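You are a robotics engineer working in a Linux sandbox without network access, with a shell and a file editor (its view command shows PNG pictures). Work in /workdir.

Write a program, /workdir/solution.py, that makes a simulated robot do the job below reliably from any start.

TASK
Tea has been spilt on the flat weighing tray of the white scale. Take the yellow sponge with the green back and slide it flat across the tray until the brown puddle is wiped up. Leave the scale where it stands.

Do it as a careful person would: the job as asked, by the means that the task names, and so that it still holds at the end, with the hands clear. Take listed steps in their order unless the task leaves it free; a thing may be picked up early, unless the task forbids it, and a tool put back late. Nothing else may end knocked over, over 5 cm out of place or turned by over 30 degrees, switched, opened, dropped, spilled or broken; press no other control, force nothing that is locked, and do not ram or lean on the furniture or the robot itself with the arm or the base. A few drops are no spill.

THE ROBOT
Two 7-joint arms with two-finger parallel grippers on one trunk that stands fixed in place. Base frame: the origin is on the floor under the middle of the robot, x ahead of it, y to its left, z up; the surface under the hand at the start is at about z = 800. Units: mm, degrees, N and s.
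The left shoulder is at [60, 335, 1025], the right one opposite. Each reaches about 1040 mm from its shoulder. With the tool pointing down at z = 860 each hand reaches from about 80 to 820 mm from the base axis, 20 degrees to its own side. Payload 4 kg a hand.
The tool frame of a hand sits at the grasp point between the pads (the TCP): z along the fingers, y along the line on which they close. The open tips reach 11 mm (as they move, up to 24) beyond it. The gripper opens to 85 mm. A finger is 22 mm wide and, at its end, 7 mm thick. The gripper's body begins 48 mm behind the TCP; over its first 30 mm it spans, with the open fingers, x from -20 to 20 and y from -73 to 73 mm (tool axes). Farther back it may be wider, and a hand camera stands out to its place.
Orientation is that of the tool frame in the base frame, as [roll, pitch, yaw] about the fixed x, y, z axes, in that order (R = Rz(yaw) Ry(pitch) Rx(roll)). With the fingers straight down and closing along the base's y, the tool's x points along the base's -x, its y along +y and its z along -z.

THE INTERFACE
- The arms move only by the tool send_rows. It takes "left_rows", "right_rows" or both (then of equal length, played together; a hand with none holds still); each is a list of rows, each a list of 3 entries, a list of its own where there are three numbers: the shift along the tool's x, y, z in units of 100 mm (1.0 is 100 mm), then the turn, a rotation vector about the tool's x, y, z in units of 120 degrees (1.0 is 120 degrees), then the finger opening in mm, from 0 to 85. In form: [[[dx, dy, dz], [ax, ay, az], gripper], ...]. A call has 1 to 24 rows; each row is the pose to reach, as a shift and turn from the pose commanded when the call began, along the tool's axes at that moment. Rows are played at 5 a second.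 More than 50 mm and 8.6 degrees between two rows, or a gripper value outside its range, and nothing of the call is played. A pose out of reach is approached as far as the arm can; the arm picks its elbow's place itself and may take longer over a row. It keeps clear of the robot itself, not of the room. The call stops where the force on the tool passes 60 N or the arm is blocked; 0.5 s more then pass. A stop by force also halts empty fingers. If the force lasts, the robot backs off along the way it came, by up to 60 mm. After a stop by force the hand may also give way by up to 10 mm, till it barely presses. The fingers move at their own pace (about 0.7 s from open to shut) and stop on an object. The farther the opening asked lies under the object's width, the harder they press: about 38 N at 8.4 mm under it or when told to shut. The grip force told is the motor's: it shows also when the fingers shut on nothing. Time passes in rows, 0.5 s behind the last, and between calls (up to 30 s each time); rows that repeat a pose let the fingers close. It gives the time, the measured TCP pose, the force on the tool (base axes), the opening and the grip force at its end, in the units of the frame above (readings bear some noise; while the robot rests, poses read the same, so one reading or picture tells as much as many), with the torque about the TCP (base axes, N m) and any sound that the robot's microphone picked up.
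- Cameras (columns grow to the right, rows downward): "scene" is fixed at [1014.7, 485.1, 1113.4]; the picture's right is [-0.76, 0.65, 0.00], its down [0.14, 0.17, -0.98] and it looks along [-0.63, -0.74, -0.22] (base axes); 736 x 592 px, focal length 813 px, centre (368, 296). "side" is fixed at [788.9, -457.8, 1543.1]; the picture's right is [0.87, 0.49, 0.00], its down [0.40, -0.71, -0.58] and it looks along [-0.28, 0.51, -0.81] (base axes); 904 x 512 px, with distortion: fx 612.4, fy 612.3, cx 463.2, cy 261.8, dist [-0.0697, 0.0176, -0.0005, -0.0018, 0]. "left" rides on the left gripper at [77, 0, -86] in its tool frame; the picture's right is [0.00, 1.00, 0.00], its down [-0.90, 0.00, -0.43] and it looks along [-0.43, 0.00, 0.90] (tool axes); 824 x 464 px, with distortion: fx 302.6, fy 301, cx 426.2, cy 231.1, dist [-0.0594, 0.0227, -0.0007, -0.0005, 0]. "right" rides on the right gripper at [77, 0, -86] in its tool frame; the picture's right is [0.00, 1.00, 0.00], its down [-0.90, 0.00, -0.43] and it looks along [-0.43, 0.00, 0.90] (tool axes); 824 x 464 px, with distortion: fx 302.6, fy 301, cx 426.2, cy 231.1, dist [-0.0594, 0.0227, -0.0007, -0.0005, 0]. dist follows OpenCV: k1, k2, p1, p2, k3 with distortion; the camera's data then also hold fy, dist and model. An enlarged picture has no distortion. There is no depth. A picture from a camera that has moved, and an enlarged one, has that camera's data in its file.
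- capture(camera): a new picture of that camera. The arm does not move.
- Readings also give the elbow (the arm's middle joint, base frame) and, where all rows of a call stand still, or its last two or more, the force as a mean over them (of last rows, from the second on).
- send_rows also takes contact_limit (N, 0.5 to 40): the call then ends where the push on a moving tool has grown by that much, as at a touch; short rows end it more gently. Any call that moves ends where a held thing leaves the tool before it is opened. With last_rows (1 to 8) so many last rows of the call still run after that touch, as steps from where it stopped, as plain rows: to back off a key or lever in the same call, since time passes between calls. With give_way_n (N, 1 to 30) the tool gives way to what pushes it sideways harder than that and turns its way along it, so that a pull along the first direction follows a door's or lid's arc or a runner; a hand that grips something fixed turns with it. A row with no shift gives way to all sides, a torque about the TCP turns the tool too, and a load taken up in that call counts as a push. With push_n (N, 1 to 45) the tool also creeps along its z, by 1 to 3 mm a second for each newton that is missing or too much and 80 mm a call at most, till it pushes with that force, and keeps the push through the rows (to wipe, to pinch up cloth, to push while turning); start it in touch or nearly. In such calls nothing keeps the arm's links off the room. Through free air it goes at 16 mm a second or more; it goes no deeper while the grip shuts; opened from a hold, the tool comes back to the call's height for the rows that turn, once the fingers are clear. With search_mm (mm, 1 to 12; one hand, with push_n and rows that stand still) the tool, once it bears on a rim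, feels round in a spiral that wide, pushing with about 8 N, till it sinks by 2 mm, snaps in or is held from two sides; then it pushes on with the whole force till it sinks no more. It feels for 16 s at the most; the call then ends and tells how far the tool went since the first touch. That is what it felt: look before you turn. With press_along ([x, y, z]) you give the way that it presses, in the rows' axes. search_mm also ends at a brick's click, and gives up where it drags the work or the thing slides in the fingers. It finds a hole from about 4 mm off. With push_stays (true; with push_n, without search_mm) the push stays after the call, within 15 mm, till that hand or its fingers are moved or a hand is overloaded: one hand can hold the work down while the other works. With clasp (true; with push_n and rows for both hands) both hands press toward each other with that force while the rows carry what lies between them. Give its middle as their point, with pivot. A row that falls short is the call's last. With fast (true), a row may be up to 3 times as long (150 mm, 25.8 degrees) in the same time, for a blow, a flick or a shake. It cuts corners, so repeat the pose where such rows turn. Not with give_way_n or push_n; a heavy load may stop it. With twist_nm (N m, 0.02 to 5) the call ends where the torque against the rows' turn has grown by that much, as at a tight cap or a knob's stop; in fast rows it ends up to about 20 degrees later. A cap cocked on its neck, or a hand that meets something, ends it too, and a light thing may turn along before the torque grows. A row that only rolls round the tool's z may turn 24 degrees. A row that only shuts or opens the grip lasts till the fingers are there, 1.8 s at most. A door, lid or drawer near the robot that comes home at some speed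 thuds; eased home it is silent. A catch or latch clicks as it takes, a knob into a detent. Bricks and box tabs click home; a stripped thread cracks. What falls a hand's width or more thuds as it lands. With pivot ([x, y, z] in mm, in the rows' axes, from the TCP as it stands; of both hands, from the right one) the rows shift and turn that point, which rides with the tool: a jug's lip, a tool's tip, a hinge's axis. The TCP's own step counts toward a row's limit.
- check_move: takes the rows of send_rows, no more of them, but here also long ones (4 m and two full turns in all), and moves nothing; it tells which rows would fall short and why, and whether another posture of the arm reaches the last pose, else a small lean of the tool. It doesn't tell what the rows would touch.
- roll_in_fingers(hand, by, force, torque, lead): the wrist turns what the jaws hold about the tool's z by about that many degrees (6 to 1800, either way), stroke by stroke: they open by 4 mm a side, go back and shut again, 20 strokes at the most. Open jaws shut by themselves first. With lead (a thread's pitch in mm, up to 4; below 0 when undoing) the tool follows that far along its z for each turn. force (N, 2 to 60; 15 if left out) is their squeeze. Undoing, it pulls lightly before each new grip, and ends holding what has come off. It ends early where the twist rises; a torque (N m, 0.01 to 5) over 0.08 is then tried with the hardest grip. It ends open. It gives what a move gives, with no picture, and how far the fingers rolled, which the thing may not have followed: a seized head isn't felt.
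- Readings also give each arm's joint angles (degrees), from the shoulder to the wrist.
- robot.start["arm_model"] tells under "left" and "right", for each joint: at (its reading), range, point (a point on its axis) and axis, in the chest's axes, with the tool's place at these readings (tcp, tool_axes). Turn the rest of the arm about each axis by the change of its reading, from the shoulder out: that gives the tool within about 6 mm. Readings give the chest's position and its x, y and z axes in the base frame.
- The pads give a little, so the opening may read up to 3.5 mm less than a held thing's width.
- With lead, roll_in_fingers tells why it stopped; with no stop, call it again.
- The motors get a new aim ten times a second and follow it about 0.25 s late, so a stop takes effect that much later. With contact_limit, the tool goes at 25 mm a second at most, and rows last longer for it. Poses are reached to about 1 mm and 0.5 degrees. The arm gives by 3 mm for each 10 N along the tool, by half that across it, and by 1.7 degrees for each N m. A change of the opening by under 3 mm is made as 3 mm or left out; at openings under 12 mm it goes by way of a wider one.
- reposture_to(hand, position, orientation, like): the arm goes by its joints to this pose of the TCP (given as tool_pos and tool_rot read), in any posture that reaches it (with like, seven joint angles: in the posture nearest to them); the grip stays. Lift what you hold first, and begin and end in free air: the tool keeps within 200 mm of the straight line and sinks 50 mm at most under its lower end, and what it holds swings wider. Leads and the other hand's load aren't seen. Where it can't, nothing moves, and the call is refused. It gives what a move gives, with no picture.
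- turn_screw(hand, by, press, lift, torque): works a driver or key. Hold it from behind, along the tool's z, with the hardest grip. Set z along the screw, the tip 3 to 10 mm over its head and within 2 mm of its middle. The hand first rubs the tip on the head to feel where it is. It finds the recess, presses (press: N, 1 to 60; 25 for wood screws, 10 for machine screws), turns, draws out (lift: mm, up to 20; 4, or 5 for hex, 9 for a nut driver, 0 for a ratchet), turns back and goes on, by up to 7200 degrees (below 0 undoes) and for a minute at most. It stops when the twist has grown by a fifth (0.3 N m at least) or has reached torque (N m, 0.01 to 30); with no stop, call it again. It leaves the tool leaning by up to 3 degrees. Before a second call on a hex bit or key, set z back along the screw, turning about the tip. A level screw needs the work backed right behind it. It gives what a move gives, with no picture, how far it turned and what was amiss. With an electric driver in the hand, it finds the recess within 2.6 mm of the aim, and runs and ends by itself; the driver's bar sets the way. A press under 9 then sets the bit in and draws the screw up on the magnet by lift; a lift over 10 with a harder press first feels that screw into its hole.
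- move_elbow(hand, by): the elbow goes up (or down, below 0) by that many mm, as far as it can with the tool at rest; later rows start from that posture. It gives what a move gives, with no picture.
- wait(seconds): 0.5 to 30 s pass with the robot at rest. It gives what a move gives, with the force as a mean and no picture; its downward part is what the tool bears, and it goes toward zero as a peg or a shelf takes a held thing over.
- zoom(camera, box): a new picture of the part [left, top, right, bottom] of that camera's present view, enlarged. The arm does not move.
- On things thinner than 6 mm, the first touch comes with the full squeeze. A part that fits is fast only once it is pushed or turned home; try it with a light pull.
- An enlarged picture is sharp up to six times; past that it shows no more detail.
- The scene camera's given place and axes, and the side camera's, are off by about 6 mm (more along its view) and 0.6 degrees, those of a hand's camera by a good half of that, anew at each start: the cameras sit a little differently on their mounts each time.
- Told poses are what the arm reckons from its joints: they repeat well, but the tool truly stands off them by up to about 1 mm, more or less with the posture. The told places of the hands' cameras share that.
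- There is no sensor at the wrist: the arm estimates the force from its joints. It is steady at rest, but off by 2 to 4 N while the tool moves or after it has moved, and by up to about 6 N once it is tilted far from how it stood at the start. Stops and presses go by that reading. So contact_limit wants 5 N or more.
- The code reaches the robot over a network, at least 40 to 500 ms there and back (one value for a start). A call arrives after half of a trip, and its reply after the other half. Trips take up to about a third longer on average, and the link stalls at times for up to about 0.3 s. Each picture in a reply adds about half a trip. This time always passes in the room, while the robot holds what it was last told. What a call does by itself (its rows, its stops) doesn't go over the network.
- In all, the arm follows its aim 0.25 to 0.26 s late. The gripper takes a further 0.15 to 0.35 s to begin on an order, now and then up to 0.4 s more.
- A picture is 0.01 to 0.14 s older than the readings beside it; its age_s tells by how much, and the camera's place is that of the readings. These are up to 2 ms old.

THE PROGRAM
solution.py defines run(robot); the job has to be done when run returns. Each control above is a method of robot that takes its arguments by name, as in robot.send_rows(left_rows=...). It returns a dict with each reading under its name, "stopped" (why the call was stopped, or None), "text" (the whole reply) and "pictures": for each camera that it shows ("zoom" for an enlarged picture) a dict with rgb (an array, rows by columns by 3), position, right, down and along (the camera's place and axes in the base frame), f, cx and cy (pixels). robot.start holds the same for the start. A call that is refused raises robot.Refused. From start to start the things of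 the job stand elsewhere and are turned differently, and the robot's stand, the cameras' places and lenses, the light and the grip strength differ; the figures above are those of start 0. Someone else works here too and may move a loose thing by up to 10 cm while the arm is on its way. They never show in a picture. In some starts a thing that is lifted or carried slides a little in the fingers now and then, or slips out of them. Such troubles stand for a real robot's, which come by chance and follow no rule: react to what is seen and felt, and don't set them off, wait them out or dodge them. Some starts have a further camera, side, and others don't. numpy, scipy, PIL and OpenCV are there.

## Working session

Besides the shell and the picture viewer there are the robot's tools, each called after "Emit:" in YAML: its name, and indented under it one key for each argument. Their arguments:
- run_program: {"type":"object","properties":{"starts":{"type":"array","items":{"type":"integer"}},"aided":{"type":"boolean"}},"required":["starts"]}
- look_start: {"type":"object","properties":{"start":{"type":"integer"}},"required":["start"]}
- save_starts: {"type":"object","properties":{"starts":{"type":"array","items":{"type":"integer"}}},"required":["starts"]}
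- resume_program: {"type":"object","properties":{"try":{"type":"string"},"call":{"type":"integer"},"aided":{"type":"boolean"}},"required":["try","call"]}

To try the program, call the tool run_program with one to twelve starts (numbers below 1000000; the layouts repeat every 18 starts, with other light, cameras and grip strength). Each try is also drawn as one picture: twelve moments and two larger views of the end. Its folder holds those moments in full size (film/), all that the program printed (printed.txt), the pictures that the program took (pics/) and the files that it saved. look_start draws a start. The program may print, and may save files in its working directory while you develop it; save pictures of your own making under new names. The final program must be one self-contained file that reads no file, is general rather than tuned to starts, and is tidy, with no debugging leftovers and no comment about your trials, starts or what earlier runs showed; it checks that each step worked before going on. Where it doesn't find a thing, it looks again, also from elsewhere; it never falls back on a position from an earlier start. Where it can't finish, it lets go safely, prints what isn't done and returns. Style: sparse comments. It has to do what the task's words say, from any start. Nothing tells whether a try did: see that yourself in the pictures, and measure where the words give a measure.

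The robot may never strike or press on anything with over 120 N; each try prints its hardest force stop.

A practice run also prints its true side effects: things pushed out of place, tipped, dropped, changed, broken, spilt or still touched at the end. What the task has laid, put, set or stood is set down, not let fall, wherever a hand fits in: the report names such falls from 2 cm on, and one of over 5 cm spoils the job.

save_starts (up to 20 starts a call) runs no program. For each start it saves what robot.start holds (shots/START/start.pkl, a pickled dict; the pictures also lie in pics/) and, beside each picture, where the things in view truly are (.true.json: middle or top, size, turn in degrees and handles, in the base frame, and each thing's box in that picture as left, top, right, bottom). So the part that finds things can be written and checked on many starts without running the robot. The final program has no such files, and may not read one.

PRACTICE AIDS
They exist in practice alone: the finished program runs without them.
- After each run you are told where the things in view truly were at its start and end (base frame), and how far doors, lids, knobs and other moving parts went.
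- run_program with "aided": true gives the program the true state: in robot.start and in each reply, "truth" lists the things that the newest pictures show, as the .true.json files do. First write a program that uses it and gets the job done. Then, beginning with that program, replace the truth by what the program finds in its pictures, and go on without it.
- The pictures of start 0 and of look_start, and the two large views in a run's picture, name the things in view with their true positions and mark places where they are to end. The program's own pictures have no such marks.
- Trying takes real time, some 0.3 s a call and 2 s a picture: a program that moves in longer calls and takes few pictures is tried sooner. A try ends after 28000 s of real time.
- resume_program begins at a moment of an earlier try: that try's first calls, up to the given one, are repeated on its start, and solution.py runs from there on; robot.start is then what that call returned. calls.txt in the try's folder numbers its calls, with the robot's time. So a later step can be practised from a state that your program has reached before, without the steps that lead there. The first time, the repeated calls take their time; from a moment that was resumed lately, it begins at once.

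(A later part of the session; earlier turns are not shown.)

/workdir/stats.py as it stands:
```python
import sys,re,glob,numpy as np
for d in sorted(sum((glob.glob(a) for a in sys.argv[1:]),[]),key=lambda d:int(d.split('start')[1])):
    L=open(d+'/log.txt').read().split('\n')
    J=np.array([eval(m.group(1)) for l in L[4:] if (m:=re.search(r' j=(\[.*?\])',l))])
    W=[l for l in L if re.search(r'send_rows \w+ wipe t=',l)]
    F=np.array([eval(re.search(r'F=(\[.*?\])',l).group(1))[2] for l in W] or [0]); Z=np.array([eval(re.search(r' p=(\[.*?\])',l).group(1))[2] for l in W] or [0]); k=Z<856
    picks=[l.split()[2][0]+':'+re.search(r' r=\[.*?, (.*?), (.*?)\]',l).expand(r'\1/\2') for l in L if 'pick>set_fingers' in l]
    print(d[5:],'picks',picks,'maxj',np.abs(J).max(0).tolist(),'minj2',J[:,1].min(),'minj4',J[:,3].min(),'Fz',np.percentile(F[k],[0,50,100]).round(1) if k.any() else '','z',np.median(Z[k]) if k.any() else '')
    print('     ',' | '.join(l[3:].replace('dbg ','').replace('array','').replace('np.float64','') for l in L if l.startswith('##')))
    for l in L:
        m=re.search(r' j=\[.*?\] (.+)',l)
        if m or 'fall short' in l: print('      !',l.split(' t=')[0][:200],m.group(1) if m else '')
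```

Emit:
run_program:
  starts: [100,103,104,106,111,112,114,115,116]

```text
start 100: the program ran to its end; ended at 200 s after 116 calls; force stops 0; side effects: none; picture: runs/009_start100/film.png
truly, at the start (base frame, mm): sponge middle [424.0, 77.0, 816.0]; prussian blue cord spool middle [753.0, 268.0, 922.0], turned -90.0 degrees; whale-fall blue cord spool middle [753.0, 239.0, 922.0], turned -90.0 degrees; iceland blue cord spool middle [753.0, 298.0, 922.0], turned -90.0 degrees; jade blue cord spool middle [753.0, 209.0, 922.0], turned -90.0 degrees; wrapped dusky rose spool middle [699.0, 308.0, 815.0], turned -17.0 degrees; wave blue cord spool middle [782.0, 268.0, 956.0], turned -90.0 degrees; kraft sample tray middle [770.0, 230.0, 944.0], turned -90.0 degrees; moonlight blue cord spool middle [782.0, 238.0, 956.0], turned -90.0 degrees; sea blue cord spool middle [782.0, 297.0, 956.0], turned -90.0 degrees; wrapped striped spool middle [707.0, 182.0, 813.0], turned -106.0 degrees; wrapped purple cone middle [738.0, 216.0, 815.0], turned -100.0 degrees; wrapped lilac spool middle [677.0, 442.0, 814.0], turned 174.0 degrees; wrapped plum spool middle [746.0, 296.0, 815.0], turned -111.0 degrees; slate twin pack middle [720.0, 137.0, 814.0], turned -110.0 degrees; purple twin pack middle [752.0, 252.0, 814.0], turned -110.0 degrees
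truly, at the end (base frame, mm): sponge middle [423.0, 80.0, 816.0]; iceland blue cord spool middle [753.0, 298.0, 922.0], turned -90.0 degrees; wrapped lilac spool middle [677.0, 442.0, 814.0], turned 174.0 degrees; sea blue cord spool middle [782.0, 297.0, 956.0], turned -90.0 degrees; prussian blue cord spool middle [753.0, 268.0, 922.0], turned -90.0 degrees; wave blue cord spool middle [782.0, 268.0, 956.0], turned -90.0 degrees; wrapped coral spool middle [688.0, 486.0, 814.0], turned 72.0 degrees; red cord sample sachet middle [700.0, -415.0, 801.0], turned -86.0 degrees; whale-fall blue cord spool middle [753.0, 239.0, 922.0], turned -90.0 degrees; spray bottle middle [570.0, -675.0, 935.0], turned -30.0 degrees; green cord sample sachet middle [690.0, -495.0, 801.0], turned -96.0 degrees; wrapped dusky rose spool middle [699.0, 308.0, 815.0], turned -17.0 degrees; moonlight blue cord spool middle [782.0, 238.0, 956.0], turned -90.0 degrees; mailing box lid middle [706.0, -250.0, 842.0], turned to -0.0 degrees (shut 0.0, open 115.0); kraft sample tray middle [770.0, 230.0, 944.0], turned -90.0 degrees; jade blue cord spool middle [753.0, 209.0, 922.0], turned -90.0 degrees
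truly, parts that move: mailing box lid turns from 0 (shut) to 115 (open) degrees: -0 at the start, -0 to -0 on the way, -0 at the end; bench scale tare button slides from 0 (shut) to 2 (open) mm: -0 at the start, -0 to -0 on the way, -0 at the end; printer power switch turns from -12 (shut) to 12 (open) degrees: -12 at the start, -12 to -12 on the way, -12 at the end; print button slides from 0 (shut) to 2 (open) mm: -0 at the start, -0 to -0 on the way, -0 at the end; printer lid turns from 0 (shut) to 105 (open) degrees: -0 at the start, -0 to -0 on the way, -0 at the end
INJECT ('drop', 'relocate>put_down>carry', 1, 0.6, 0)
Trying again: the sponge slipped out of the fingers.
The tea is wiped up and the sponge is back in its place.

start 103: the program ran to its end; ended at 159 s after 119 calls; force stops 0; side effects: none; picture: runs/009_start103/film.png
truly, at the start (base frame, mm): sponge middle [570.0, -193.0, 816.0]; jade blue cord spool middle [753.0, 209.0, 922.0], turned -90.0 degrees; navy twin pack middle [712.0, 90.0, 814.0], turned -93.0 degrees; slate twin pack middle [720.0, 136.0, 814.0], turned -110.0 degrees; whale-fall blue cord spool middle [753.0, 239.0, 922.0], turned -90.0 degrees; wrapped striped spool middle [707.0, 182.0, 813.0], turned -106.0 degrees; kraft sample tray middle [770.0, 230.0, 944.0], turned -90.0 degrees; moonlight blue cord spool middle [782.0, 238.0, 956.0], turned -90.0 degrees; prussian blue cord spool middle [753.0, 268.0, 922.0], turned -90.0 degrees; wrapped purple cone middle [738.0, 215.0, 815.0], turned -100.0 degrees; wave blue cord spool middle [782.0, 268.0, 956.0], turned -90.0 degrees; bench scale tare button middle [694.0, -105.0, 819.0], slid to -0.0 (shut 0.0, open 2.0); iceland blue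 cord spool middle [753.0, 298.0, 922.0], turned -90.0 degrees; wrapped red and teal spool middle [771.0, 174.0, 818.0], turned -103.0 degrees; mailing box lid middle [706.0, -250.0, 842.0], turned to -0.0 degrees (shut 0.0, open 115.0); sea blue cord spool middle [782.0, 297.0, 956.0], turned -90.0 degrees
truly, at the end (base frame, mm): sponge middle [568.0, -194.0, 816.0]; iceland blue cord spool middle [753.0, 298.0, 922.0], turned -90.0 degrees; wrapped lilac spool middle [677.0, 441.0, 814.0], turned 174.0 degrees; sea blue cord spool middle [782.0, 297.0, 956.0], turned -90.0 degrees; prussian blue cord spool middle [753.0, 268.0, 922.0], turned -90.0 degrees; wave blue cord spool middle [782.0, 268.0, 956.0], turned -90.0 degrees; red cord sample sachet middle [700.0, -415.0, 801.0], turned -86.0 degrees; wrapped coral spool middle [688.0, 486.0, 814.0], turned 72.0 degrees; spray bottle middle [570.0, -675.0, 935.0], turned -30.0 degrees; whale-fall blue cord spool middle [753.0, 239.0, 922.0], turned -90.0 degrees; green cord sample sachet middle [690.0, -495.0, 801.0], turned -96.0 degrees; wrapped dusky rose spool middle [700.0, 308.0, 815.0], turned -17.0 degrees; mailing box lid middle [706.0, -250.0, 842.0], turned to -0.0 degrees (shut 0.0, open 115.0); moonlight blue cord spool middle [782.0, 238.0, 956.0], turned -90.0 degrees; kraft sample tray middle [770.0, 230.0, 944.0], turned -90.0 degrees; jade blue cord spool middle [753.0, 209.0, 922.0], turned -90.0 degrees
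truly, parts that move: bench scale tare button slides from 0 (shut) to 2 (open) mm: -0 at the start, -0 to -0 on the way, -0 at the end; mailing box lid turns from 0 (shut) to 115 (open) degrees: -0 at the start, -0 to -0 on the way, -0 at the end; printer lid turns from 0 (shut) to 105 (open) degrees: -0 at the start, -0 to -0 on the way, -0 at the end
INJECT ('drop', 'wipe', 1, 0.35, 0)
Trying again: the right hand did not arrive (the held thing left the tool).
The tea is wiped up and the sponge is back in its place.

start 104: the program ran to its end; ended at 192 s after 123 calls; force stops 0; side effects: none; picture: runs/009_start104/film.png
truly, at the start (base frame, mm): sponge middle [509.0, -16.0, 816.0]; jade blue cord spool middle [753.0, 259.0, 922.0], turned -90.0 degrees; whale-fall blue cord spool middle [753.0, 289.0, 922.0], turned -90.0 degrees; prussian blue cord spool middle [753.0, 318.0, 922.0], turned -90.0 degrees; iceland blue cord spool middle [753.0, 348.0, 922.0], turned -90.0 degrees; kraft sample tray middle [770.0, 280.0, 944.0], turned -90.0 degrees; moonlight blue cord spool middle [782.0, 288.0, 956.0], turned -90.0 degrees; wave blue cord spool middle [782.0, 318.0, 956.0], turned -90.0 degrees; wrapped striped spool middle [707.0, 232.0, 813.0], turned -106.0 degrees; sea blue cord spool middle [782.0, 347.0, 956.0], turned -90.0 degrees; wrapped dusky rose spool middle [700.0, 358.0, 815.0], turned -17.0 degrees; wrapped purple cone middle [738.0, 265.0, 815.0], turned -100.0 degrees; mailing box lid middle [706.0, -200.0, 842.0], turned to -0.0 degrees (shut 0.0, open 115.0); slate twin pack middle [720.0, 186.0, 814.0], turned -110.0 degrees; navy twin pack middle [712.0, 140.0, 814.0], turned -93.0 degrees; wrapped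 plum spool middle [746.0, 346.0, 815.0], turned -111.0 degrees
truly, at the end (base frame, mm): sponge middle [505.0, -16.0, 816.0]; spray bottle trigger middle [538.0, -607.0, 1025.0], turned to -0.0 degrees (shut 0.0, open 20.0); spray bottle middle [570.0, -625.0, 935.0], turned -30.0 degrees; iceland blue cord spool middle [753.0, 348.0, 922.0], turned -90.0 degrees; prussian blue cord spool middle [753.0, 318.0, 922.0], turned -90.0 degrees; sea blue cord spool middle [782.0, 347.0, 956.0], turned -90.0 degrees; whale-fall blue cord spool middle [753.0, 289.0, 922.0], turned -90.0 degrees; wave blue cord spool middle [782.0, 318.0, 956.0], turned -90.0 degrees; moonlight blue cord spool middle [782.0, 288.0, 956.0], turned -90.0 degrees; jade blue cord spool middle [753.0, 259.0, 922.0], turned -90.0 degrees; kraft sample tray middle [770.0, 280.0, 944.0], turned -90.0 degrees; wrapped lilac spool middle [677.0, 491.0, 814.0], turned 174.0 degrees; green cord sample sachet middle [690.0, -445.0, 801.0], turned -96.0 degrees; wrapped dusky rose spool middle [700.0, 358.0, 815.0], turned -17.0 degrees; red cord sample sachet middle [700.0, -365.0, 801.0], turned -86.0 degrees; wrapped coral spool middle [688.0, 536.0, 814.0], turned 72.0 degrees
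truly, parts that move: mailing box lid turns from 0 (shut) to 115 (open) degrees: -0 at the start, -0 to -0 on the way, -0 at the end; bench scale tare button slides from 0 (shut) to 2 (open) mm: -0 at the start, -0 to -0 on the way, -0 at the end; spray bottle trigger turns from 0 (shut) to 20 (open) degrees: -0 at the start, -0 to -0 on the way, -0 at the end; printer power switch turns from -12 (shut) to 12 (open) degrees: -12 at the start, -12 to -12 on the way, -12 at the end; print button slides from 0 (shut) to 2 (open) mm: -0 at the start, -0 to -0 on the way, -0 at the end; printer lid turns from 0 (shut) to 105 (open) degrees: -0 at the start, -0 to -0 on the way, -0 at the end
INJECT ('drop', 'wipe', 1, 0.55, 0)
Trying again: the left hand did not arrive (the held thing left the tool).
The tea is wiped up and the sponge is back in its place.

start 106: the program ran to its end; ended at 274 s after 176 calls; force stops 0; side effects: none; picture: runs/009_start106/film.png
truly, at the start (base frame, mm): sponge middle [382.0, -260.0, 816.0]; jade blue cord spool middle [703.0, 259.0, 922.0], turned -90.0 degrees; navy twin pack middle [662.0, 140.0, 814.0], turned -93.0 degrees; slate twin pack middle [670.0, 186.0, 814.0], turned -110.0 degrees; wrapped striped spool middle [657.0, 232.0, 813.0], turned -106.0 degrees; kraft sample tray middle [720.0, 280.0, 944.0], turned -90.0 degrees; moonlight blue cord spool middle [732.0, 288.0, 956.0], turned -90.0 degrees; wrapped purple cone middle [688.0, 265.0, 815.0], turned -100.0 degrees; bench scale tare button middle [644.0, -55.0, 819.0], slid to -0.0 (shut 0.0, open 2.0); wave blue cord spool middle [732.0, 318.0, 956.0], turned -90.0 degrees; wrapped red and teal spool middle [721.0, 224.0,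 818.0], turned -103.0 degrees; iceland blue cord spool middle [703.0, 348.0, 922.0], turned -90.0 degrees; wrapped slate spool middle [760.0, 138.0, 814.0], turned -86.0 degrees; bench scale middle [730.0, 0.0, 809.0], turned -90.0 degrees; spray bottle trigger middle [488.0, -607.0, 1025.0], turned to -0.0 degrees (shut 0.0, open 20.0); purple twin pack middle [703.0, 301.0, 814.0], turned -110.0 degrees
truly, at the end (base frame, mm): sponge middle [378.0, -254.0, 816.0]; spray bottle trigger middle [488.0, -607.0, 1025.0], turned to -0.0 degrees (shut 0.0, open 20.0); kraft sample tray middle [720.0, 280.0, 944.0], turned -90.0 degrees; spray bottle middle [520.0, -625.0, 935.0], turned -30.0 degrees; wrapped lilac spool middle [627.0, 491.0, 814.0], turned 174.0 degrees; wrapped dusky rose spool middle [650.0, 358.0, 815.0], turned -17.0 degrees; green cord sample sachet middle [640.0, -445.0, 801.0], turned -96.0 degrees; red cord sample sachet middle [650.0, -365.0, 801.0], turned -86.0 degrees; wrapped coral spool middle [638.0, 536.0, 814.0], turned 72.0 degrees; clear pack of orange cord middle [687.0, 464.0, 815.0], turned -90.0 degrees; wrapped plum spool middle [696.0, 346.0, 815.0], turned -111.0 degrees; yellow cord sample sachet middle [650.0, -525.0, 801.0], turned -81.0 degrees; wrapped purple cone middle [688.0, 265.0, 815.0], turned -100.0 degrees; purple twin pack middle [703.0, 301.0, 814.0], turned -110.0 degrees; mailing box lid middle [656.0, -200.0, 842.0], turned to -0.0 degrees (shut 0.0, open 115.0); wrapped striped spool middle [657.0, 232.0, 813.0], turned -106.0 degrees
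truly, parts that move: bench scale tare button slides from 0 (shut) to 2 (open) mm: -0 at the start, -0 to -0 on the way, -0 at the end; spray bottle trigger turns from 0 (shut) to 20 (open) degrees: -0 at the start, -0 to -0 on the way, -0 at the end; mailing box lid turns from 0 (shut) to 115 (open) degrees: -0 at the start, -0 to -0 on the way, -0 at the end; printer power switch turns from -12 (shut) to 12 (open) degrees: -12 at the start, -12 to -12 on the way, -12 at the end; print button slides from 0 (shut) to 2 (open) mm: -0 at the start, -0 to -0 on the way, -0 at the end; printer lid turns from 0 (shut) to 105 (open) degrees: -0 at the start, -0 to -0 on the way, -0 at the end; sealer arm turns from 0 (shut) to 24 (open) degrees: -0 at the start, -0 to -0 on the way, -0 at the end; sealer timer dial turns from -90 (shut) to 90 (open) degrees: -90 at the start, -90 to -90 on the way, -90 at the end
INJECT ('drop', 'wipe', 1, 1, 25)
Trying again: the sponge slipped out of the fingers.
The tea is wiped up and the sponge is back in its place.

start 111: the program ran to its end; ended at 308 s after 208 calls; force stops 0; side effects: none; picture: runs/009_start111/film.png
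truly, at the start (base frame, mm): sponge middle [439.0, -52.0, 816.0]; jade blue cord spool middle [703.0, 309.0, 922.0], turned -90.0 degrees; whale-fall blue cord spool middle [703.0, 339.0, 922.0], turned -90.0 degrees; kraft sample tray middle [720.0, 330.0, 944.0], turned -90.0 degrees; navy twin pack middle [662.0, 190.0, 814.0], turned -93.0 degrees; moonlight blue cord spool middle [732.0, 338.0, 956.0], turned -90.0 degrees; slate twin pack middle [670.0, 236.0, 814.0], turned -110.0 degrees; prussian blue cord spool middle [703.0, 368.0, 922.0], turned -90.0 degrees; wrapped striped spool middle [657.0, 282.0, 813.0], turned -106.0 degrees; wave blue cord spool middle [732.0, 368.0, 956.0], turned -90.0 degrees; iceland blue cord spool middle [703.0, 398.0, 922.0], turned -90.0 degrees; wrapped purple cone middle [688.0, 315.0, 815.0], turned -100.0 degrees; sea blue cord spool middle [732.0, 397.0, 956.0], turned -90.0 degrees; wrapped red and teal spool middle [721.0, 274.0, 818.0], turned -103.0 degrees; bench scale tare button middle [644.0, -5.0, 819.0], slid to -0.0 (shut 0.0, open 2.0); purple twin pack middle [703.0, 351.0, 814.0], turned -110.0 degrees
truly, at the end (base frame, mm): sponge middle [437.0, -50.0, 816.0]; spray bottle trigger middle [488.0, -557.0, 1025.0], turned to -0.0 degrees (shut 0.0, open 20.0); iceland blue cord spool middle [703.0, 398.0, 922.0], turned -90.0 degrees; spray bottle middle [520.0, -575.0, 935.0], turned -30.0 degrees; prussian blue cord spool middle [703.0, 368.0, 922.0], turned -90.0 degrees; sea blue cord spool middle [732.0, 397.0, 956.0], turned -90.0 degrees; whale-fall blue cord spool middle [703.0, 339.0, 922.0], turned -90.0 degrees; wave blue cord spool middle [732.0, 368.0, 956.0], turned -90.0 degrees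; moonlight blue cord spool middle [732.0, 338.0, 956.0], turned -90.0 degrees; jade blue cord spool middle [703.0, 309.0, 922.0], turned -90.0 degrees; kraft sample tray middle [720.0, 330.0, 944.0], turned -90.0 degrees; wrapped dusky rose spool middle [650.0, 408.0, 815.0], turned -17.0 degrees; green cord sample sachet middle [640.0, -395.0, 801.0], turned -96.0 degrees; yellow cord sample sachet middle [650.0, -475.0, 801.0], turned -81.0 degrees; red cord sample sachet middle [650.0, -315.0, 801.0], turned -86.0 degrees; wrapped lilac spool middle [627.0, 541.0, 814.0], turned 174.0 degrees
truly, parts that move: bench scale tare button slides from 0 (shut) to 2 (open) mm: -0 at the start, -0 to -0 on the way, -0 at the end; mailing box lid turns from 0 (shut) to 115 (open) degrees: -0 at the start, -0 to -0 on the way, -0 at the end; spray bottle trigger turns from 0 (shut) to 20 (open) degrees: -0 at the start, -0 to -0 on the way, -0 at the end; sealer arm turns from 0 (shut) to 24 (open) degrees: -0 at the start, -0 to -0 on the way, -0 at the end; sealer timer dial turns from -90 (shut) to 90 (open) degrees: -90 at the start, -90 to -90 on the way, -90 at the end; printer power switch turns from -12 (shut) to 12 (open) degrees: -12 at the start, -12 to -12 on the way, -12 at the end; print button slides from 0 (shut) to 2 (open) mm: -0 at the start, -0 to -0 on the way, -0 at the end; printer lid turns from 0 (shut) to 105 (open) degrees: -0 at the start, -0 to -0 on the way, -0 at the end
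INJECT ('drop', 'wipe', 1, 0.2, 0)
Trying again: the sponge slipped out of the fingers.
Trying again: the sponge is no longer where it was.
Trying again: the sponge is no longer where it was.
Trying again: the sponge is no longer where it was.
Trying again: the sponge is no longer where it was.
The tea is wiped up and the sponge is back in its place.

start 112: the program ran to its end; ended at 198 s after 142 calls; force stops 0; side effects: none; picture: runs/009_start112/film.png
truly, at the start (base frame, mm): sponge middle [399.0, -73.0, 816.0]; jade blue cord spool middle [703.0, 209.0, 922.0], turned -90.0 degrees; whale-fall blue cord spool middle [703.0, 239.0, 922.0], turned -90.0 degrees; kraft sample tray middle [720.0, 230.0, 944.0], turned -90.0 degrees; moonlight blue cord spool middle [732.0, 238.0, 956.0], turned -90.0 degrees; navy twin pack middle [662.0, 90.0, 814.0], turned -93.0 degrees; prussian blue cord spool middle [703.0, 268.0, 922.0], turned -90.0 degrees; slate twin pack middle [670.0, 136.0, 814.0], turned -110.0 degrees; wrapped striped spool middle [657.0, 182.0, 813.0], turned -106.0 degrees; wave blue cord spool middle [732.0, 268.0, 956.0], turned -90.0 degrees; mailing box lid middle [656.0, -250.0, 842.0], turned to -0.0 degrees (shut 0.0, open 115.0); iceland blue cord spool middle [703.0, 298.0, 922.0], turned -90.0 degrees; sea blue cord spool middle [732.0, 297.0, 956.0], turned -90.0 degrees; wrapped purple cone middle [688.0, 215.0, 815.0], turned -100.0 degrees; bench scale tare button middle [644.0, -105.0, 819.0], slid to -0.0 (shut 0.0, open 2.0); kraft mailing box middle [665.0, -250.0, 821.0], turned -90.0 degrees
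truly, at the end (base frame, mm): sponge middle [397.0, -73.0, 816.0]; spray bottle trigger middle [488.0, -657.0, 1025.0], turned to -0.0 degrees (shut 0.0, open 20.0); iceland blue cord spool middle [703.0, 298.0, 922.0], turned -90.0 degrees; sea blue cord spool middle [732.0, 297.0, 956.0], turned -90.0 degrees; prussian blue cord spool middle [703.0, 268.0, 922.0], turned -90.0 degrees; wave blue cord spool middle [732.0, 268.0, 956.0], turned -90.0 degrees; wrapped lilac spool middle [627.0, 441.0, 814.0], turned 174.0 degrees; whale-fall blue cord spool middle [703.0, 239.0, 922.0], turned -90.0 degrees; moonlight blue cord spool middle [732.0, 238.0, 956.0], turned -90.0 degrees; wrapped coral spool middle [638.0, 486.0, 814.0], turned 72.0 degrees; red cord sample sachet middle [650.0, -415.0, 801.0], turned -86.0 degrees; kraft sample tray middle [720.0, 230.0, 944.0], turned -90.0 degrees; wrapped dusky rose spool middle [650.0, 308.0, 815.0], turned -17.0 degrees; jade blue cord spool middle [703.0, 209.0, 922.0], turned -90.0 degrees; mailing box lid middle [656.0, -250.0, 842.0], turned to -0.0 degrees (shut 0.0, open 115.0); green cord sample sachet middle [640.0, -495.0, 801.0], turned -96.0 degrees
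truly, parts that move: mailing box lid turns from 0 (shut) to 115 (open) degrees: -0 at the start, -0 to -0 on the way, -0 at the end; bench scale tare button slides from 0 (shut) to 2 (open) mm: -0 at the start, -0 to -0 on the way, -0 at the end; spray bottle trigger turns from 0 (shut) to 20 (open) degrees: -0 at the start, -0 to -0 on the way, -0 at the end; printer power switch turns from -12 (shut) to 12 (open) degrees: -12 at the start, -12 to -12 on the way, -12 at the end; print button slides from 0 (shut) to 2 (open) mm: -0 at the start, -0 to -0 on the way, -0 at the end
INJECT ('drop', 'wipe', 1, 1, 0)
Trying again: the right hand did not arrive (the held thing left the tool).
The tea is wiped up and the sponge is back in its place.

start 114: the program ran to its end; ended at 178 s after 111 calls; force stops 0; side effects: none; picture: runs/009_start114/film.png
truly, at the start (base frame, mm): sponge middle [481.0, 255.0, 816.0]; whale-fall blue cord spool middle [803.0, 289.0, 922.0], turned -90.0 degrees; jade blue cord spool middle [803.0, 259.0, 922.0], turned -90.0 degrees; prussian blue cord spool middle [803.0, 318.0, 922.0], turned -90.0 degrees; iceland blue cord spool middle [803.0, 348.0, 922.0], turned -90.0 degrees; wrapped dusky rose spool middle [750.0, 358.0, 815.0], turned -17.0 degrees; wrapped striped spool middle [757.0, 232.0, 813.0], turned -106.0 degrees; kraft sample tray middle [820.0, 280.0, 944.0], turned -90.0 degrees; moonlight blue cord spool middle [832.0, 288.0, 956.0], turned -90.0 degrees; wave blue cord spool middle [832.0, 318.0, 956.0], turned -90.0 degrees; sea blue cord spool middle [832.0, 347.0, 956.0], turned -90.0 degrees; wrapped purple cone middle [788.0, 265.0, 815.0], turned -100.0 degrees; slate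 twin pack middle [770.0, 186.0, 814.0], turned -110.0 degrees; mailing box lid middle [756.0, -200.0, 842.0], turned to -0.0 degrees (shut 0.0, open 115.0); navy twin pack middle [762.0, 140.0, 814.0], turned -93.0 degrees; wrapped plum spool middle [796.0, 346.0, 815.0], turned -111.0 degrees
truly, at the end (base frame, mm): sponge middle [482.0, 258.0, 816.0]; spray bottle trigger middle [588.0, -607.0, 1025.0], turned to -0.0 degrees (shut 0.0, open 20.0); spray bottle middle [620.0, -625.0, 935.0], turned -30.0 degrees; iceland blue cord spool middle [803.0, 348.0, 922.0], turned -90.0 degrees; prussian blue cord spool middle [803.0, 318.0, 922.0], turned -90.0 degrees; sea blue cord spool middle [832.0, 347.0, 956.0], turned -90.0 degrees; whale-fall blue cord spool middle [803.0, 289.0, 922.0], turned -90.0 degrees; wrapped lilac spool middle [727.0, 491.0, 814.0], turned 174.0 degrees; green cord sample sachet middle [740.0, -445.0, 801.0], turned -96.0 degrees; wave blue cord spool middle [832.0, 318.0, 956.0], turned -90.0 degrees; wrapped dusky rose spool middle [750.0, 358.0, 815.0], turned -17.0 degrees; red cord sample sachet middle [750.0, -365.0, 801.0], turned -86.0 degrees; jade blue cord spool middle [803.0, 259.0, 922.0], turned -90.0 degrees; moonlight blue cord spool middle [832.0, 288.0, 956.0], turned -90.0 degrees; kraft sample tray middle [820.0, 280.0, 944.0], turned -90.0 degrees; wrapped coral spool middle [738.0, 536.0, 814.0], turned 72.0 degrees
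truly, parts that move: mailing box lid turns from 0 (shut) to 115 (open) degrees: -0 at the start, -0 to -0 on the way, -0 at the end; bench scale tare button slides from 0 (shut) to 2 (open) mm: -0 at the start, -0 to -0 on the way, -0 at the end; spray bottle trigger turns from 0 (shut) to 20 (open) degrees: -0 at the start, -0 to -0 on the way, -0 at the end; printer power switch turns from -12 (shut) to 12 (open) degrees: -12 at the start, -12 to -12 on the way, -12 at the end; print button slides from 0 (shut) to 2 (open) mm: -0 at the start, -0 to -0 on the way, -0 at the end; printer lid turns from 0 (shut) to 105 (open) degrees: -0 at the start, -0 to -0 on the way, -0 at the end
INJECT ('drop', 'wipe', 4, 0.5, 40)
Trying again: the sponge slipped out of the fingers.
The tea is wiped up and the sponge is back in its place.

start 115: the program ran to its end; ended at 126 s after 74 calls; force stops 0; side effects: none; picture: runs/009_start115/film.png
truly, at the start (base frame, mm): sponge middle [536.0, 99.0, 816.0]; mailing box lid middle [756.0, -150.0, 842.0], turned to -0.0 degrees (shut 0.0, open 115.0); bench scale tare button middle [744.0, -5.0, 819.0], slid to -0.0 (shut 0.0, open 2.0); jade blue cord spool middle [803.0, 309.0, 922.0], turned -90.0 degrees; whale-fall blue cord spool middle [803.0, 339.0, 922.0], turned -90.0 degrees; kraft mailing box middle [765.0, -150.0, 821.0], turned -90.0 degrees; prussian blue cord spool middle [803.0, 368.0, 922.0], turned -90.0 degrees; iceland blue cord spool middle [803.0, 398.0, 922.0], turned -90.0 degrees; kraft sample tray middle [820.0, 330.0, 944.0], turned -90.0 degrees; moonlight blue cord spool middle [832.0, 338.0, 956.0], turned -90.0 degrees; wave blue cord spool middle [832.0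, 368.0, 956.0], turned -90.0 degrees; wrapped striped spool middle [757.0, 282.0, 813.0], turned -106.0 degrees; sea blue cord spool middle [832.0, 397.0, 956.0], turned -90.0 degrees; wrapped dusky rose spool middle [749.0, 408.0, 815.0], turned -17.0 degrees; wrapped purple cone middle [788.0, 316.0, 815.0], turned -100.0 degrees; slate twin pack middle [770.0, 237.0, 814.0], turned -110.0 degrees
truly, at the end (base frame, mm): sponge middle [534.0, 109.0, 816.0]; spray bottle trigger middle [588.0, -557.0, 1025.0], turned to -0.0 degrees (shut 0.0, open 20.0); spray bottle middle [620.0, -575.0, 935.0], turned -30.0 degrees; iceland blue cord spool middle [803.0, 398.0, 922.0], turned -90.0 degrees; prussian blue cord spool middle [803.0, 368.0, 922.0], turned -90.0 degrees; whale-fall blue cord spool middle [803.0, 339.0, 922.0], turned -90.0 degrees; jade blue cord spool middle [803.0, 309.0, 922.0], turned -90.0 degrees; sea blue cord spool middle [832.0, 397.0, 956.0], turned -90.0 degrees; wave blue cord spool middle [832.0, 368.0, 956.0], turned -90.0 degrees; moonlight blue cord spool middle [832.0, 338.0, 956.0], turned -90.0 degrees; kraft sample tray middle [820.0, 330.0, 944.0], turned -90.0 degrees; wrapped dusky rose spool middle [749.0, 408.0, 815.0], turned -17.0 degrees; red cord sample sachet middle [750.0, -315.0, 801.0], turned -86.0 degrees; wrapped lilac spool middle [727.0, 542.0, 814.0], turned 174.0 degrees; wrapped striped spool middle [757.0, 282.0, 813.0], turned -106.0 degrees; wrapped purple cone middle [788.0, 316.0, 815.0], turned -100.0 degrees
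truly, parts that move: mailing box lid turns from 0 (shut) to 115 (open) degrees: -0 at the start, -0 to -0 on the way, -0 at the end; bench scale tare button slides from 0 (shut) to 2 (open) mm: -0 at the start, -0 to -0 on the way, -0 at the end; spray bottle trigger turns from 0 (shut) to 20 (open) degrees: -0 at the start, -0 to -0 on the way, -0 at the end; printer power switch turns from -12 (shut) to 12 (open) degrees: -12 at the start, -12 to -12 on the way, -12 at the end; print button slides from 0 (shut) to 2 (open) mm: -0 at the start, -0 to -0 on the way, -0 at the end; printer lid turns from 0 (shut) to 105 (open) degrees: -0 at the start, -0 to -0 on the way, -0 at the end
INJECT ('slide', 'wipe>carry', 1, (8, 6, 8), 0)
The tea is wiped up and the sponge is back in its place.

start 116: the program ran to its end; ended at 177 s after 125 calls; force stops 0; side effects: none; picture: runs/009_start116/film.png
truly, at the start (base frame, mm): sponge middle [480.0, -71.0, 816.0]; jade blue cord spool middle [753.0, 209.0, 922.0], turned -90.0 degrees; whale-fall blue cord spool middle [753.0, 239.0, 922.0], turned -90.0 degrees; prussian blue cord spool middle [753.0, 268.0, 922.0], turned -90.0 degrees; kraft sample tray middle [770.0, 230.0, 944.0], turned -90.0 degrees; wrapped striped spool middle [707.0, 182.0, 813.0], turned -106.0 degrees; moonlight blue cord spool middle [782.0, 238.0, 956.0], turned -90.0 degrees; slate twin pack middle [720.0, 136.0, 814.0], turned -110.0 degrees; navy twin pack middle [712.0, 90.0, 814.0], turned -93.0 degrees; iceland blue cord spool middle [753.0, 298.0, 922.0], turned -90.0 degrees; wave blue cord spool middle [782.0, 268.0, 956.0], turned -90.0 degrees; wrapped purple cone middle [738.0, 215.0, 815.0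], turned -100.0 degrees; sea blue cord spool middle [782.0, 297.0, 956.0], turned -90.0 degrees; wrapped dusky rose spool middle [700.0, 308.0, 815.0], turned -17.0 degrees; purple twin pack middle [753.0, 251.0, 814.0], turned -110.0 degrees; wrapped red and teal spool middle [771.0, 174.0, 818.0], turned -103.0 degrees
truly, at the end (base frame, mm): sponge middle [476.0, -72.0, 816.0]; spray bottle trigger middle [538.0, -657.0, 1025.0], turned to -0.0 degrees (shut 0.0, open 20.0); iceland blue cord spool middle [753.0, 298.0, 922.0], turned -90.0 degrees; wrapped lilac spool middle [677.0, 441.0, 814.0], turned 174.0 degrees; sea blue cord spool middle [782.0, 297.0, 956.0], turned -90.0 degrees; prussian blue cord spool middle [753.0, 268.0, 922.0], turned -90.0 degrees; wave blue cord spool middle [782.0, 268.0, 956.0], turned -90.0 degrees; wrapped coral spool middle [688.0, 486.0, 814.0], turned 72.0 degrees; whale-fall blue cord spool middle [753.0, 239.0, 922.0], turned -90.0 degrees; red cord sample sachet middle [700.0, -415.0, 801.0], turned -86.0 degrees; spray bottle middle [570.0, -675.0, 935.0], turned -30.0 degrees; wrapped dusky rose spool middle [700.0, 308.0, 815.0], turned -17.0 degrees; green cord sample sachet middle [690.0, -495.0, 801.0], turned -96.0 degrees; moonlight blue cord spool middle [782.0, 238.0, 956.0], turned -90.0 degrees; mailing box lid middle [706.0, -250.0, 842.0], turned to -0.0 degrees (shut 0.0, open 115.0); kraft sample tray middle [770.0, 230.0, 944.0], turned -90.0 degrees
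truly, parts that move: mailing box lid turns from 0 (shut) to 115 (open) degrees: -0 at the start, -0 to -0 on the way, -0 at the end; spray bottle trigger turns from 0 (shut) to 20 (open) degrees: -0 at the start, -0 to -0 on the way, -0 at the end; bench scale tare button slides from 0 (shut) to 2 (open) mm: -0 at the start, -0 to -0 on the way, -0 at the end; printer power switch turns from -12 (shut) to 12 (open) degrees: -12 at the start, -12 to -12 on the way, -12 at the end; print button slides from 0 (shut) to 2 (open) mm: -0 at the start, -0 to -0 on the way, -0 at the end; printer lid turns from 0 (shut) to 105 (open) degrees: -0 at the start, -0 to -0 on the way, -0 at the end
INJECT ('slide', 'wipe>carry', 1, (-6, 8, -10), 0)
Trying again: the sponge has shifted in the fingers.
The tea is wiped up and the sponge is back in its place.
```

```bash
cd /workdir && python3 stats.py 'runs/009_*' | sed 's/the force on the tool changed.*//; s/\[\[-8[0-9.]*, -5[0-9.]*\]\]//g' | cut -c1-1100
```

```text
009_start100 picks ['l:0.0/8.0', 'r:-40.0/13.7', 'l:-0.2/14.6'] maxj [45, 61, 28, 119, 113, 84, 144] minj2 18 minj4 63 Fz [5.3 6.3 6.8] z 846.1
      tray [781. -49.] -0.7 221 169 147  | held [-4.3  1.6] 0.2 | seat 0.898 | INJECT ('drop', 'relocate>put_down>carry', 1, 0.6, 0) | Trying again: the sponge slipped out of the fingers. | tray [781. -48.] -0.5 220 169 146  | held [2.1 5. ] -0.0 | seat 0.961 | seat 0.952 | low (([ 0., -0.]), -0.1, 222, 169, 228) | seat 0.952 | low (([ 0., -0.]), -0.0, 222, 169, 0) | tray [781. -49.] -0.7 221 169 0  | held [-4.1  0.7] 0.0 | seat 0.906 | tray [781. -49.] -0.6 221 170 0  | The tea is wiped up and the sponge is back in its place.
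      ! 24 send_rows left relocate>put_down>carry the held thing left the tool
009_start103 picks ['r:-40.4/25.2', 'r:-39.7/17.7', 'r:0.2/18.5'] maxj [85, 57, 58, 130, 56, 86, 85] minj2 16 minj4 64 Fz [4.7 6.4 7.6] z 844.6
      tray [781. -50.] 0.4 219 170 149  | held [ 2.  -0.1] 0.0 | seat 0.939 | seat 0.928 | low (([2., 0.]), -0.4, 222, 171, 230) | INJECT ('drop', 'wipe', 1, 0.35, 0) | Trying again: the right hand did not arrive (the held thing left the tool). | tray [781. -51.] -0.3 220 171 149  | held [1.6 1. ] 0.2 | seat 0.917 | seat 0.91 | low (([1., 1.]), 0.4, 223, 172, 233) | seat 0.906 | low (([1., 1.]), 0.3, 222, 171, 0) | tray [781. -51.] -0.1 220 170 0  | held [-0.9  0.2] 0.3 | seat 0.915 | tray [781. -51.] -0.1 220 170 0  | The tea is wiped up and the sponge is back in its place.
      ! 27 send_rows right wipe the held thing left the tool
      ! 30 send_rows right let_go>put_down stopped in row 5 (right hand): 
009_start104 picks ['l:-40.2/-33.4', 'l:-40.1/-18.8', 'r:-0.3/-18.7'] maxj [78, 62, 52, 124, 57, 84, 90] minj2 15 minj4 54 Fz [1.  3.2 4.5] z 846.2
      tray [782.  -1.] 0.2 220 169 148  | held [ 2.3 -3.5] 0.1 | seat 0.965 | seat 0.967 | low (([-3., -3.]), -0.3, 220, 168, 225) | INJECT ('drop', 'wipe', 1, 0.55, 0) | Trying again: the left hand did not arrive (the held thing left the tool). | tray [782.  -1.] 0.4 220 169 147  | held [ 3.9 -2.4] 0.0 | seat 0.963 | seat 0.965 | low (([-3., -3.]), -0.6, 220, 169, 229) | seat 0.959 | low (([-3., -3.]), -0.6, 221, 169, 0) | tray [782.  -1.] 0.1 220 170 0  | held [ 0.3 -0.6] -0.1 | seat 0.909 | tray [782.  -1.] 0.2 220 169 0  | The tea is wiped up and the sponge is back in its place.
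      ! 28 send_rows left wipe the held thing left the tool
      ! 31 send_rows left let_go>put_down stopped in row 5 (left hand): 
      ! 114 send_rows right relocate>put_down stopped in row 5 (right hand): 
009_start106 picks ['r:-0.2/-9.9', 'l:-40.2/-18.4', 'l:-20.2/-18.0', 'l:-40.4/-17.7', 'l:-0.3/-17.4'] maxj [90, 62, 63, 125, 126, 102, 148] minj2 5 minj4 19 Fz [3.5 5.4 6.7] z 846.1
      tray [727.   5.] 0.0 220 170 157  | held [-0.5  4. ] -0.6 | seat 0.914 | tray [727.   6.] -0.0 221 170 156  | held [ 4.2 -2.4] 0.2 | seat 0.965 | seat 0.965 | low (([ 2., -6.]), -0.3, 218, 166, 216) | INJECT ('drop', 'wipe', 1, 1, 25) | Trying again: the sponge slipped out of the fingers. | tray [726.   5.] 0.0 220 171 323  | held [ 2.7 -1.4] -0.0 | seat 0.948 | tray [726.   6.] -0.0 220 170 190  | held [ 4.6 -2.1] 0.3 | seat 0.962 | seat 0.964 | low (([ 2., -6.]), -0.4, 217, 166, 261) | seat 0.963 | low (([ 2., -6.]), -0.5, 217, 166, 0) | tray [727.   6.] 0.0 220 170 0  | held [ 4.6 -2.2] 0.3 | seat 0.9 | tray [726.   6.] -0.1 221 170 0  | The tea is wiped up and the sponge is back in its place.
      ! 53 send_rows left wipe the held thing left the tool
      ! 62 check_move left relocate>can_reach left hand would fall short: row 1 (row 1: joint 4 at its end (1 is at the shoulder); short by 21.0 mm and 1.0 degrees; another posture of the arm reaches the last 
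009_start111 picks ['l:-40.5/-15.3', 'l:0.0/-3.5', 'l:-40.0/-18.8', 'l:0.2/-18.4'] maxj [69, 54, 32, 128, 138, 85, 159] minj2 9 minj4 52 Fz [0.6 2.1 3.1] z 846.2
      tray [724.  51.] -0.1 220 171 154  | held [5.  1.4] 0.0 | seat 0.963 | seat 0.962 | low (([9., 1.]), 0.0, 220, 169, 221) | INJECT ('drop', 'wipe', 1, 0.2, 0) | Trying again: the sponge slipped out of the fingers. | tray [723.  51.] -0.1 218 169 201  | Trying again: the sponge is no longer where it was. | tray [724.  51.] -0.2 219 169 217  | Trying again: the sponge is no longer where it was. | tray [724.  51.] -0.3 220 171 217  | Trying again: the sponge is no longer where it was. | tray [723.  51.] -0.2 219 169 226  | Trying again: the sponge is no longer where it was. | tray [723.  51.] -0.2 220 170 200  | held [ 1.8 -0.1] 1.3 | seat 0.86 | tray [724.  51.] -0.3 220 171 155  | held [ 4.  -0.9] -0.0 | seat 0.966 | seat 0.965 | low (([10.,  1.]), 0.2, 221, 169, 222) | seat 0.962 | low (([9., 1.]), 0.2, 221, 169, 0) | tray [724.  51.] -0.4 220 171 0  | held [ 2.1 -0.3] 0.2 | seat 0.929 | tray [724.  51.] -0.1 220 170 0  | The tea is wiped up and the sponge is back in its place.
      ! 29 send_rows left wipe the held thing left the tool
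009_start112 picks ['r:0.2/-29.3', 'r:-40.2/18.1', 'r:-40.2/17.7', 'r:-0.1/17.4'] maxj [45, 55, 33, 127, 133, 83, 150] minj2 12 minj4 68 Fz [3.  4.6 5.8] z 845.4
      tray [731. -49.] 0.1 221 170 156  | held [ 0.4 -1. ] 0.0 | seat 0.902 | tray [732. -49.] 0.1 220 170 155  | held [1.8 0. ] 0.1 | seat 0.952 | seat 0.947 | low (([-0., -0.]), -0.0, 222, 170, 228) | INJECT ('drop', 'wipe', 1, 1, 0) | Trying again: the right hand did not arrive (the held thing left the tool). | tray [731. -49.] 0.1 220 170 154  | held [1.8 0.1] -0.0 | seat 0.964 | seat 0.96 | low (([-0., -0.]), 0.0, 220, 169, 224) | seat 0.952 | low (([ 0., -0.]), 0.1, 221, 169, 0) | tray [731. -49.] 0.1 220 170 0  | held [1.6 0.2] -0.1 | seat 0.896 | tray [731. -49.] 0.0 220 171 0  | The tea is wiped up and the sponge is back in its place.
      ! 24 send_rows right relocate>put_down stopped in row 5 (right hand): 
      ! 49 send_rows right wipe the held thing left the tool
      ! 52 send_rows right let_go>put_down stopped in row 4 (right hand): 
      ! 132 send_rows right relocate>put_down stopped in row 5 (right hand): 
009_start114 picks ['r:-40.1/80.6', 'r:-40.3/17.9', 'l:-0.5/-17.4'] maxj [70, 63, 65, 119, 70, 90, 91] minj2 6 minj4 41 Fz [5.9 6.1 6.2] z 845.0
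      tray [829.   0.] 0.2 219 169 139  | held [0.6 1.7] 0.2 | seat 0.948 | seat 0.928 | low (([ 0., -0.]), 0.0, 220, 169, 225) | INJECT ('drop', 'wipe', 4, 0.5, 40) | Trying again: the sponge slipped out of the fingers. | tray [829.   0.] 0.2 220 170 144  | held [2.2 0.5] 1.5 | seat 0.941 | tray [828.   1.] 0.2 220 170 0  | held [ 3.7 -3.7] 0.1 | seat 0.917 | tray [829.   1.] 0.2 219 169 0  | The tea is wiped up and the sponge is back in its place.
      ! 45 send_rows right wipe the held thing left the tool
      ! 76 send_rows right relocate>put_down stopped in row 5 (right hand): 
009_start115 picks ['l:-40.1/-51.2'] maxj [38, 67, 49, 123, 117, 84, 142] minj2 19 minj4 50 Fz [4.6 5.5 8.2] z 849.8
      tray [826.  49.] 0.2 220 169 139  | held [5.1 0.2] 0.4 | seat 0.936 | INJECT ('slide', 'wipe>carry', 1, (8, 6, 8), 0) | seat 0.826 | low (([4., 5.]), -0.2, 220, 169, 225) | seat 0.828 | low (([5., 5.]), -0.2, 219, 169, 0) | tray [826.  48.] 0.0 221 169 0  | The tea is wiped up and the sponge is back in its place.
      ! 60 send_rows left put_down stopped in row 5 (left hand): 
009_start116 picks ['r:-39.9/62.5', 'r:-39.6/18.3', 'r:0.3/18.1'] maxj [89, 59, 86, 127, 56, 87, 85] minj2 19 minj4 60 Fz [6.6 7.9 8.9] z 843.3
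      tray [781. -49.] -0.1 221 171 151  | held [-1.6  1.5] -0.2 | seat 0.912 | INJECT ('slide', 'wipe>carry', 1, (-6, 8, -10), 0) | seat 0.652 | Trying again: the sponge has shifted in the fingers. | tray [784. -49.] 0.1 224 172 152  | held [0.4 0.2] 1.3 | seat 0.878 | seat 0.882 | low (([ 2., -0.]), -0.0, 232, 178, 241) | seat 0.879 | low (([1., 0.]), 0.0, 233, 178, 0) | tray [783. -50.] -0.0 224 172 0  | held [-4.6 -0.5] -0.4 | seat 0.906 | tray [784. -50.] -0.2 223 171 0  | The tea is wiped up and the sponge is back in its place.
      ! 29 send_rows right let_go>put_down stopped in row 5 (right hand): 
```

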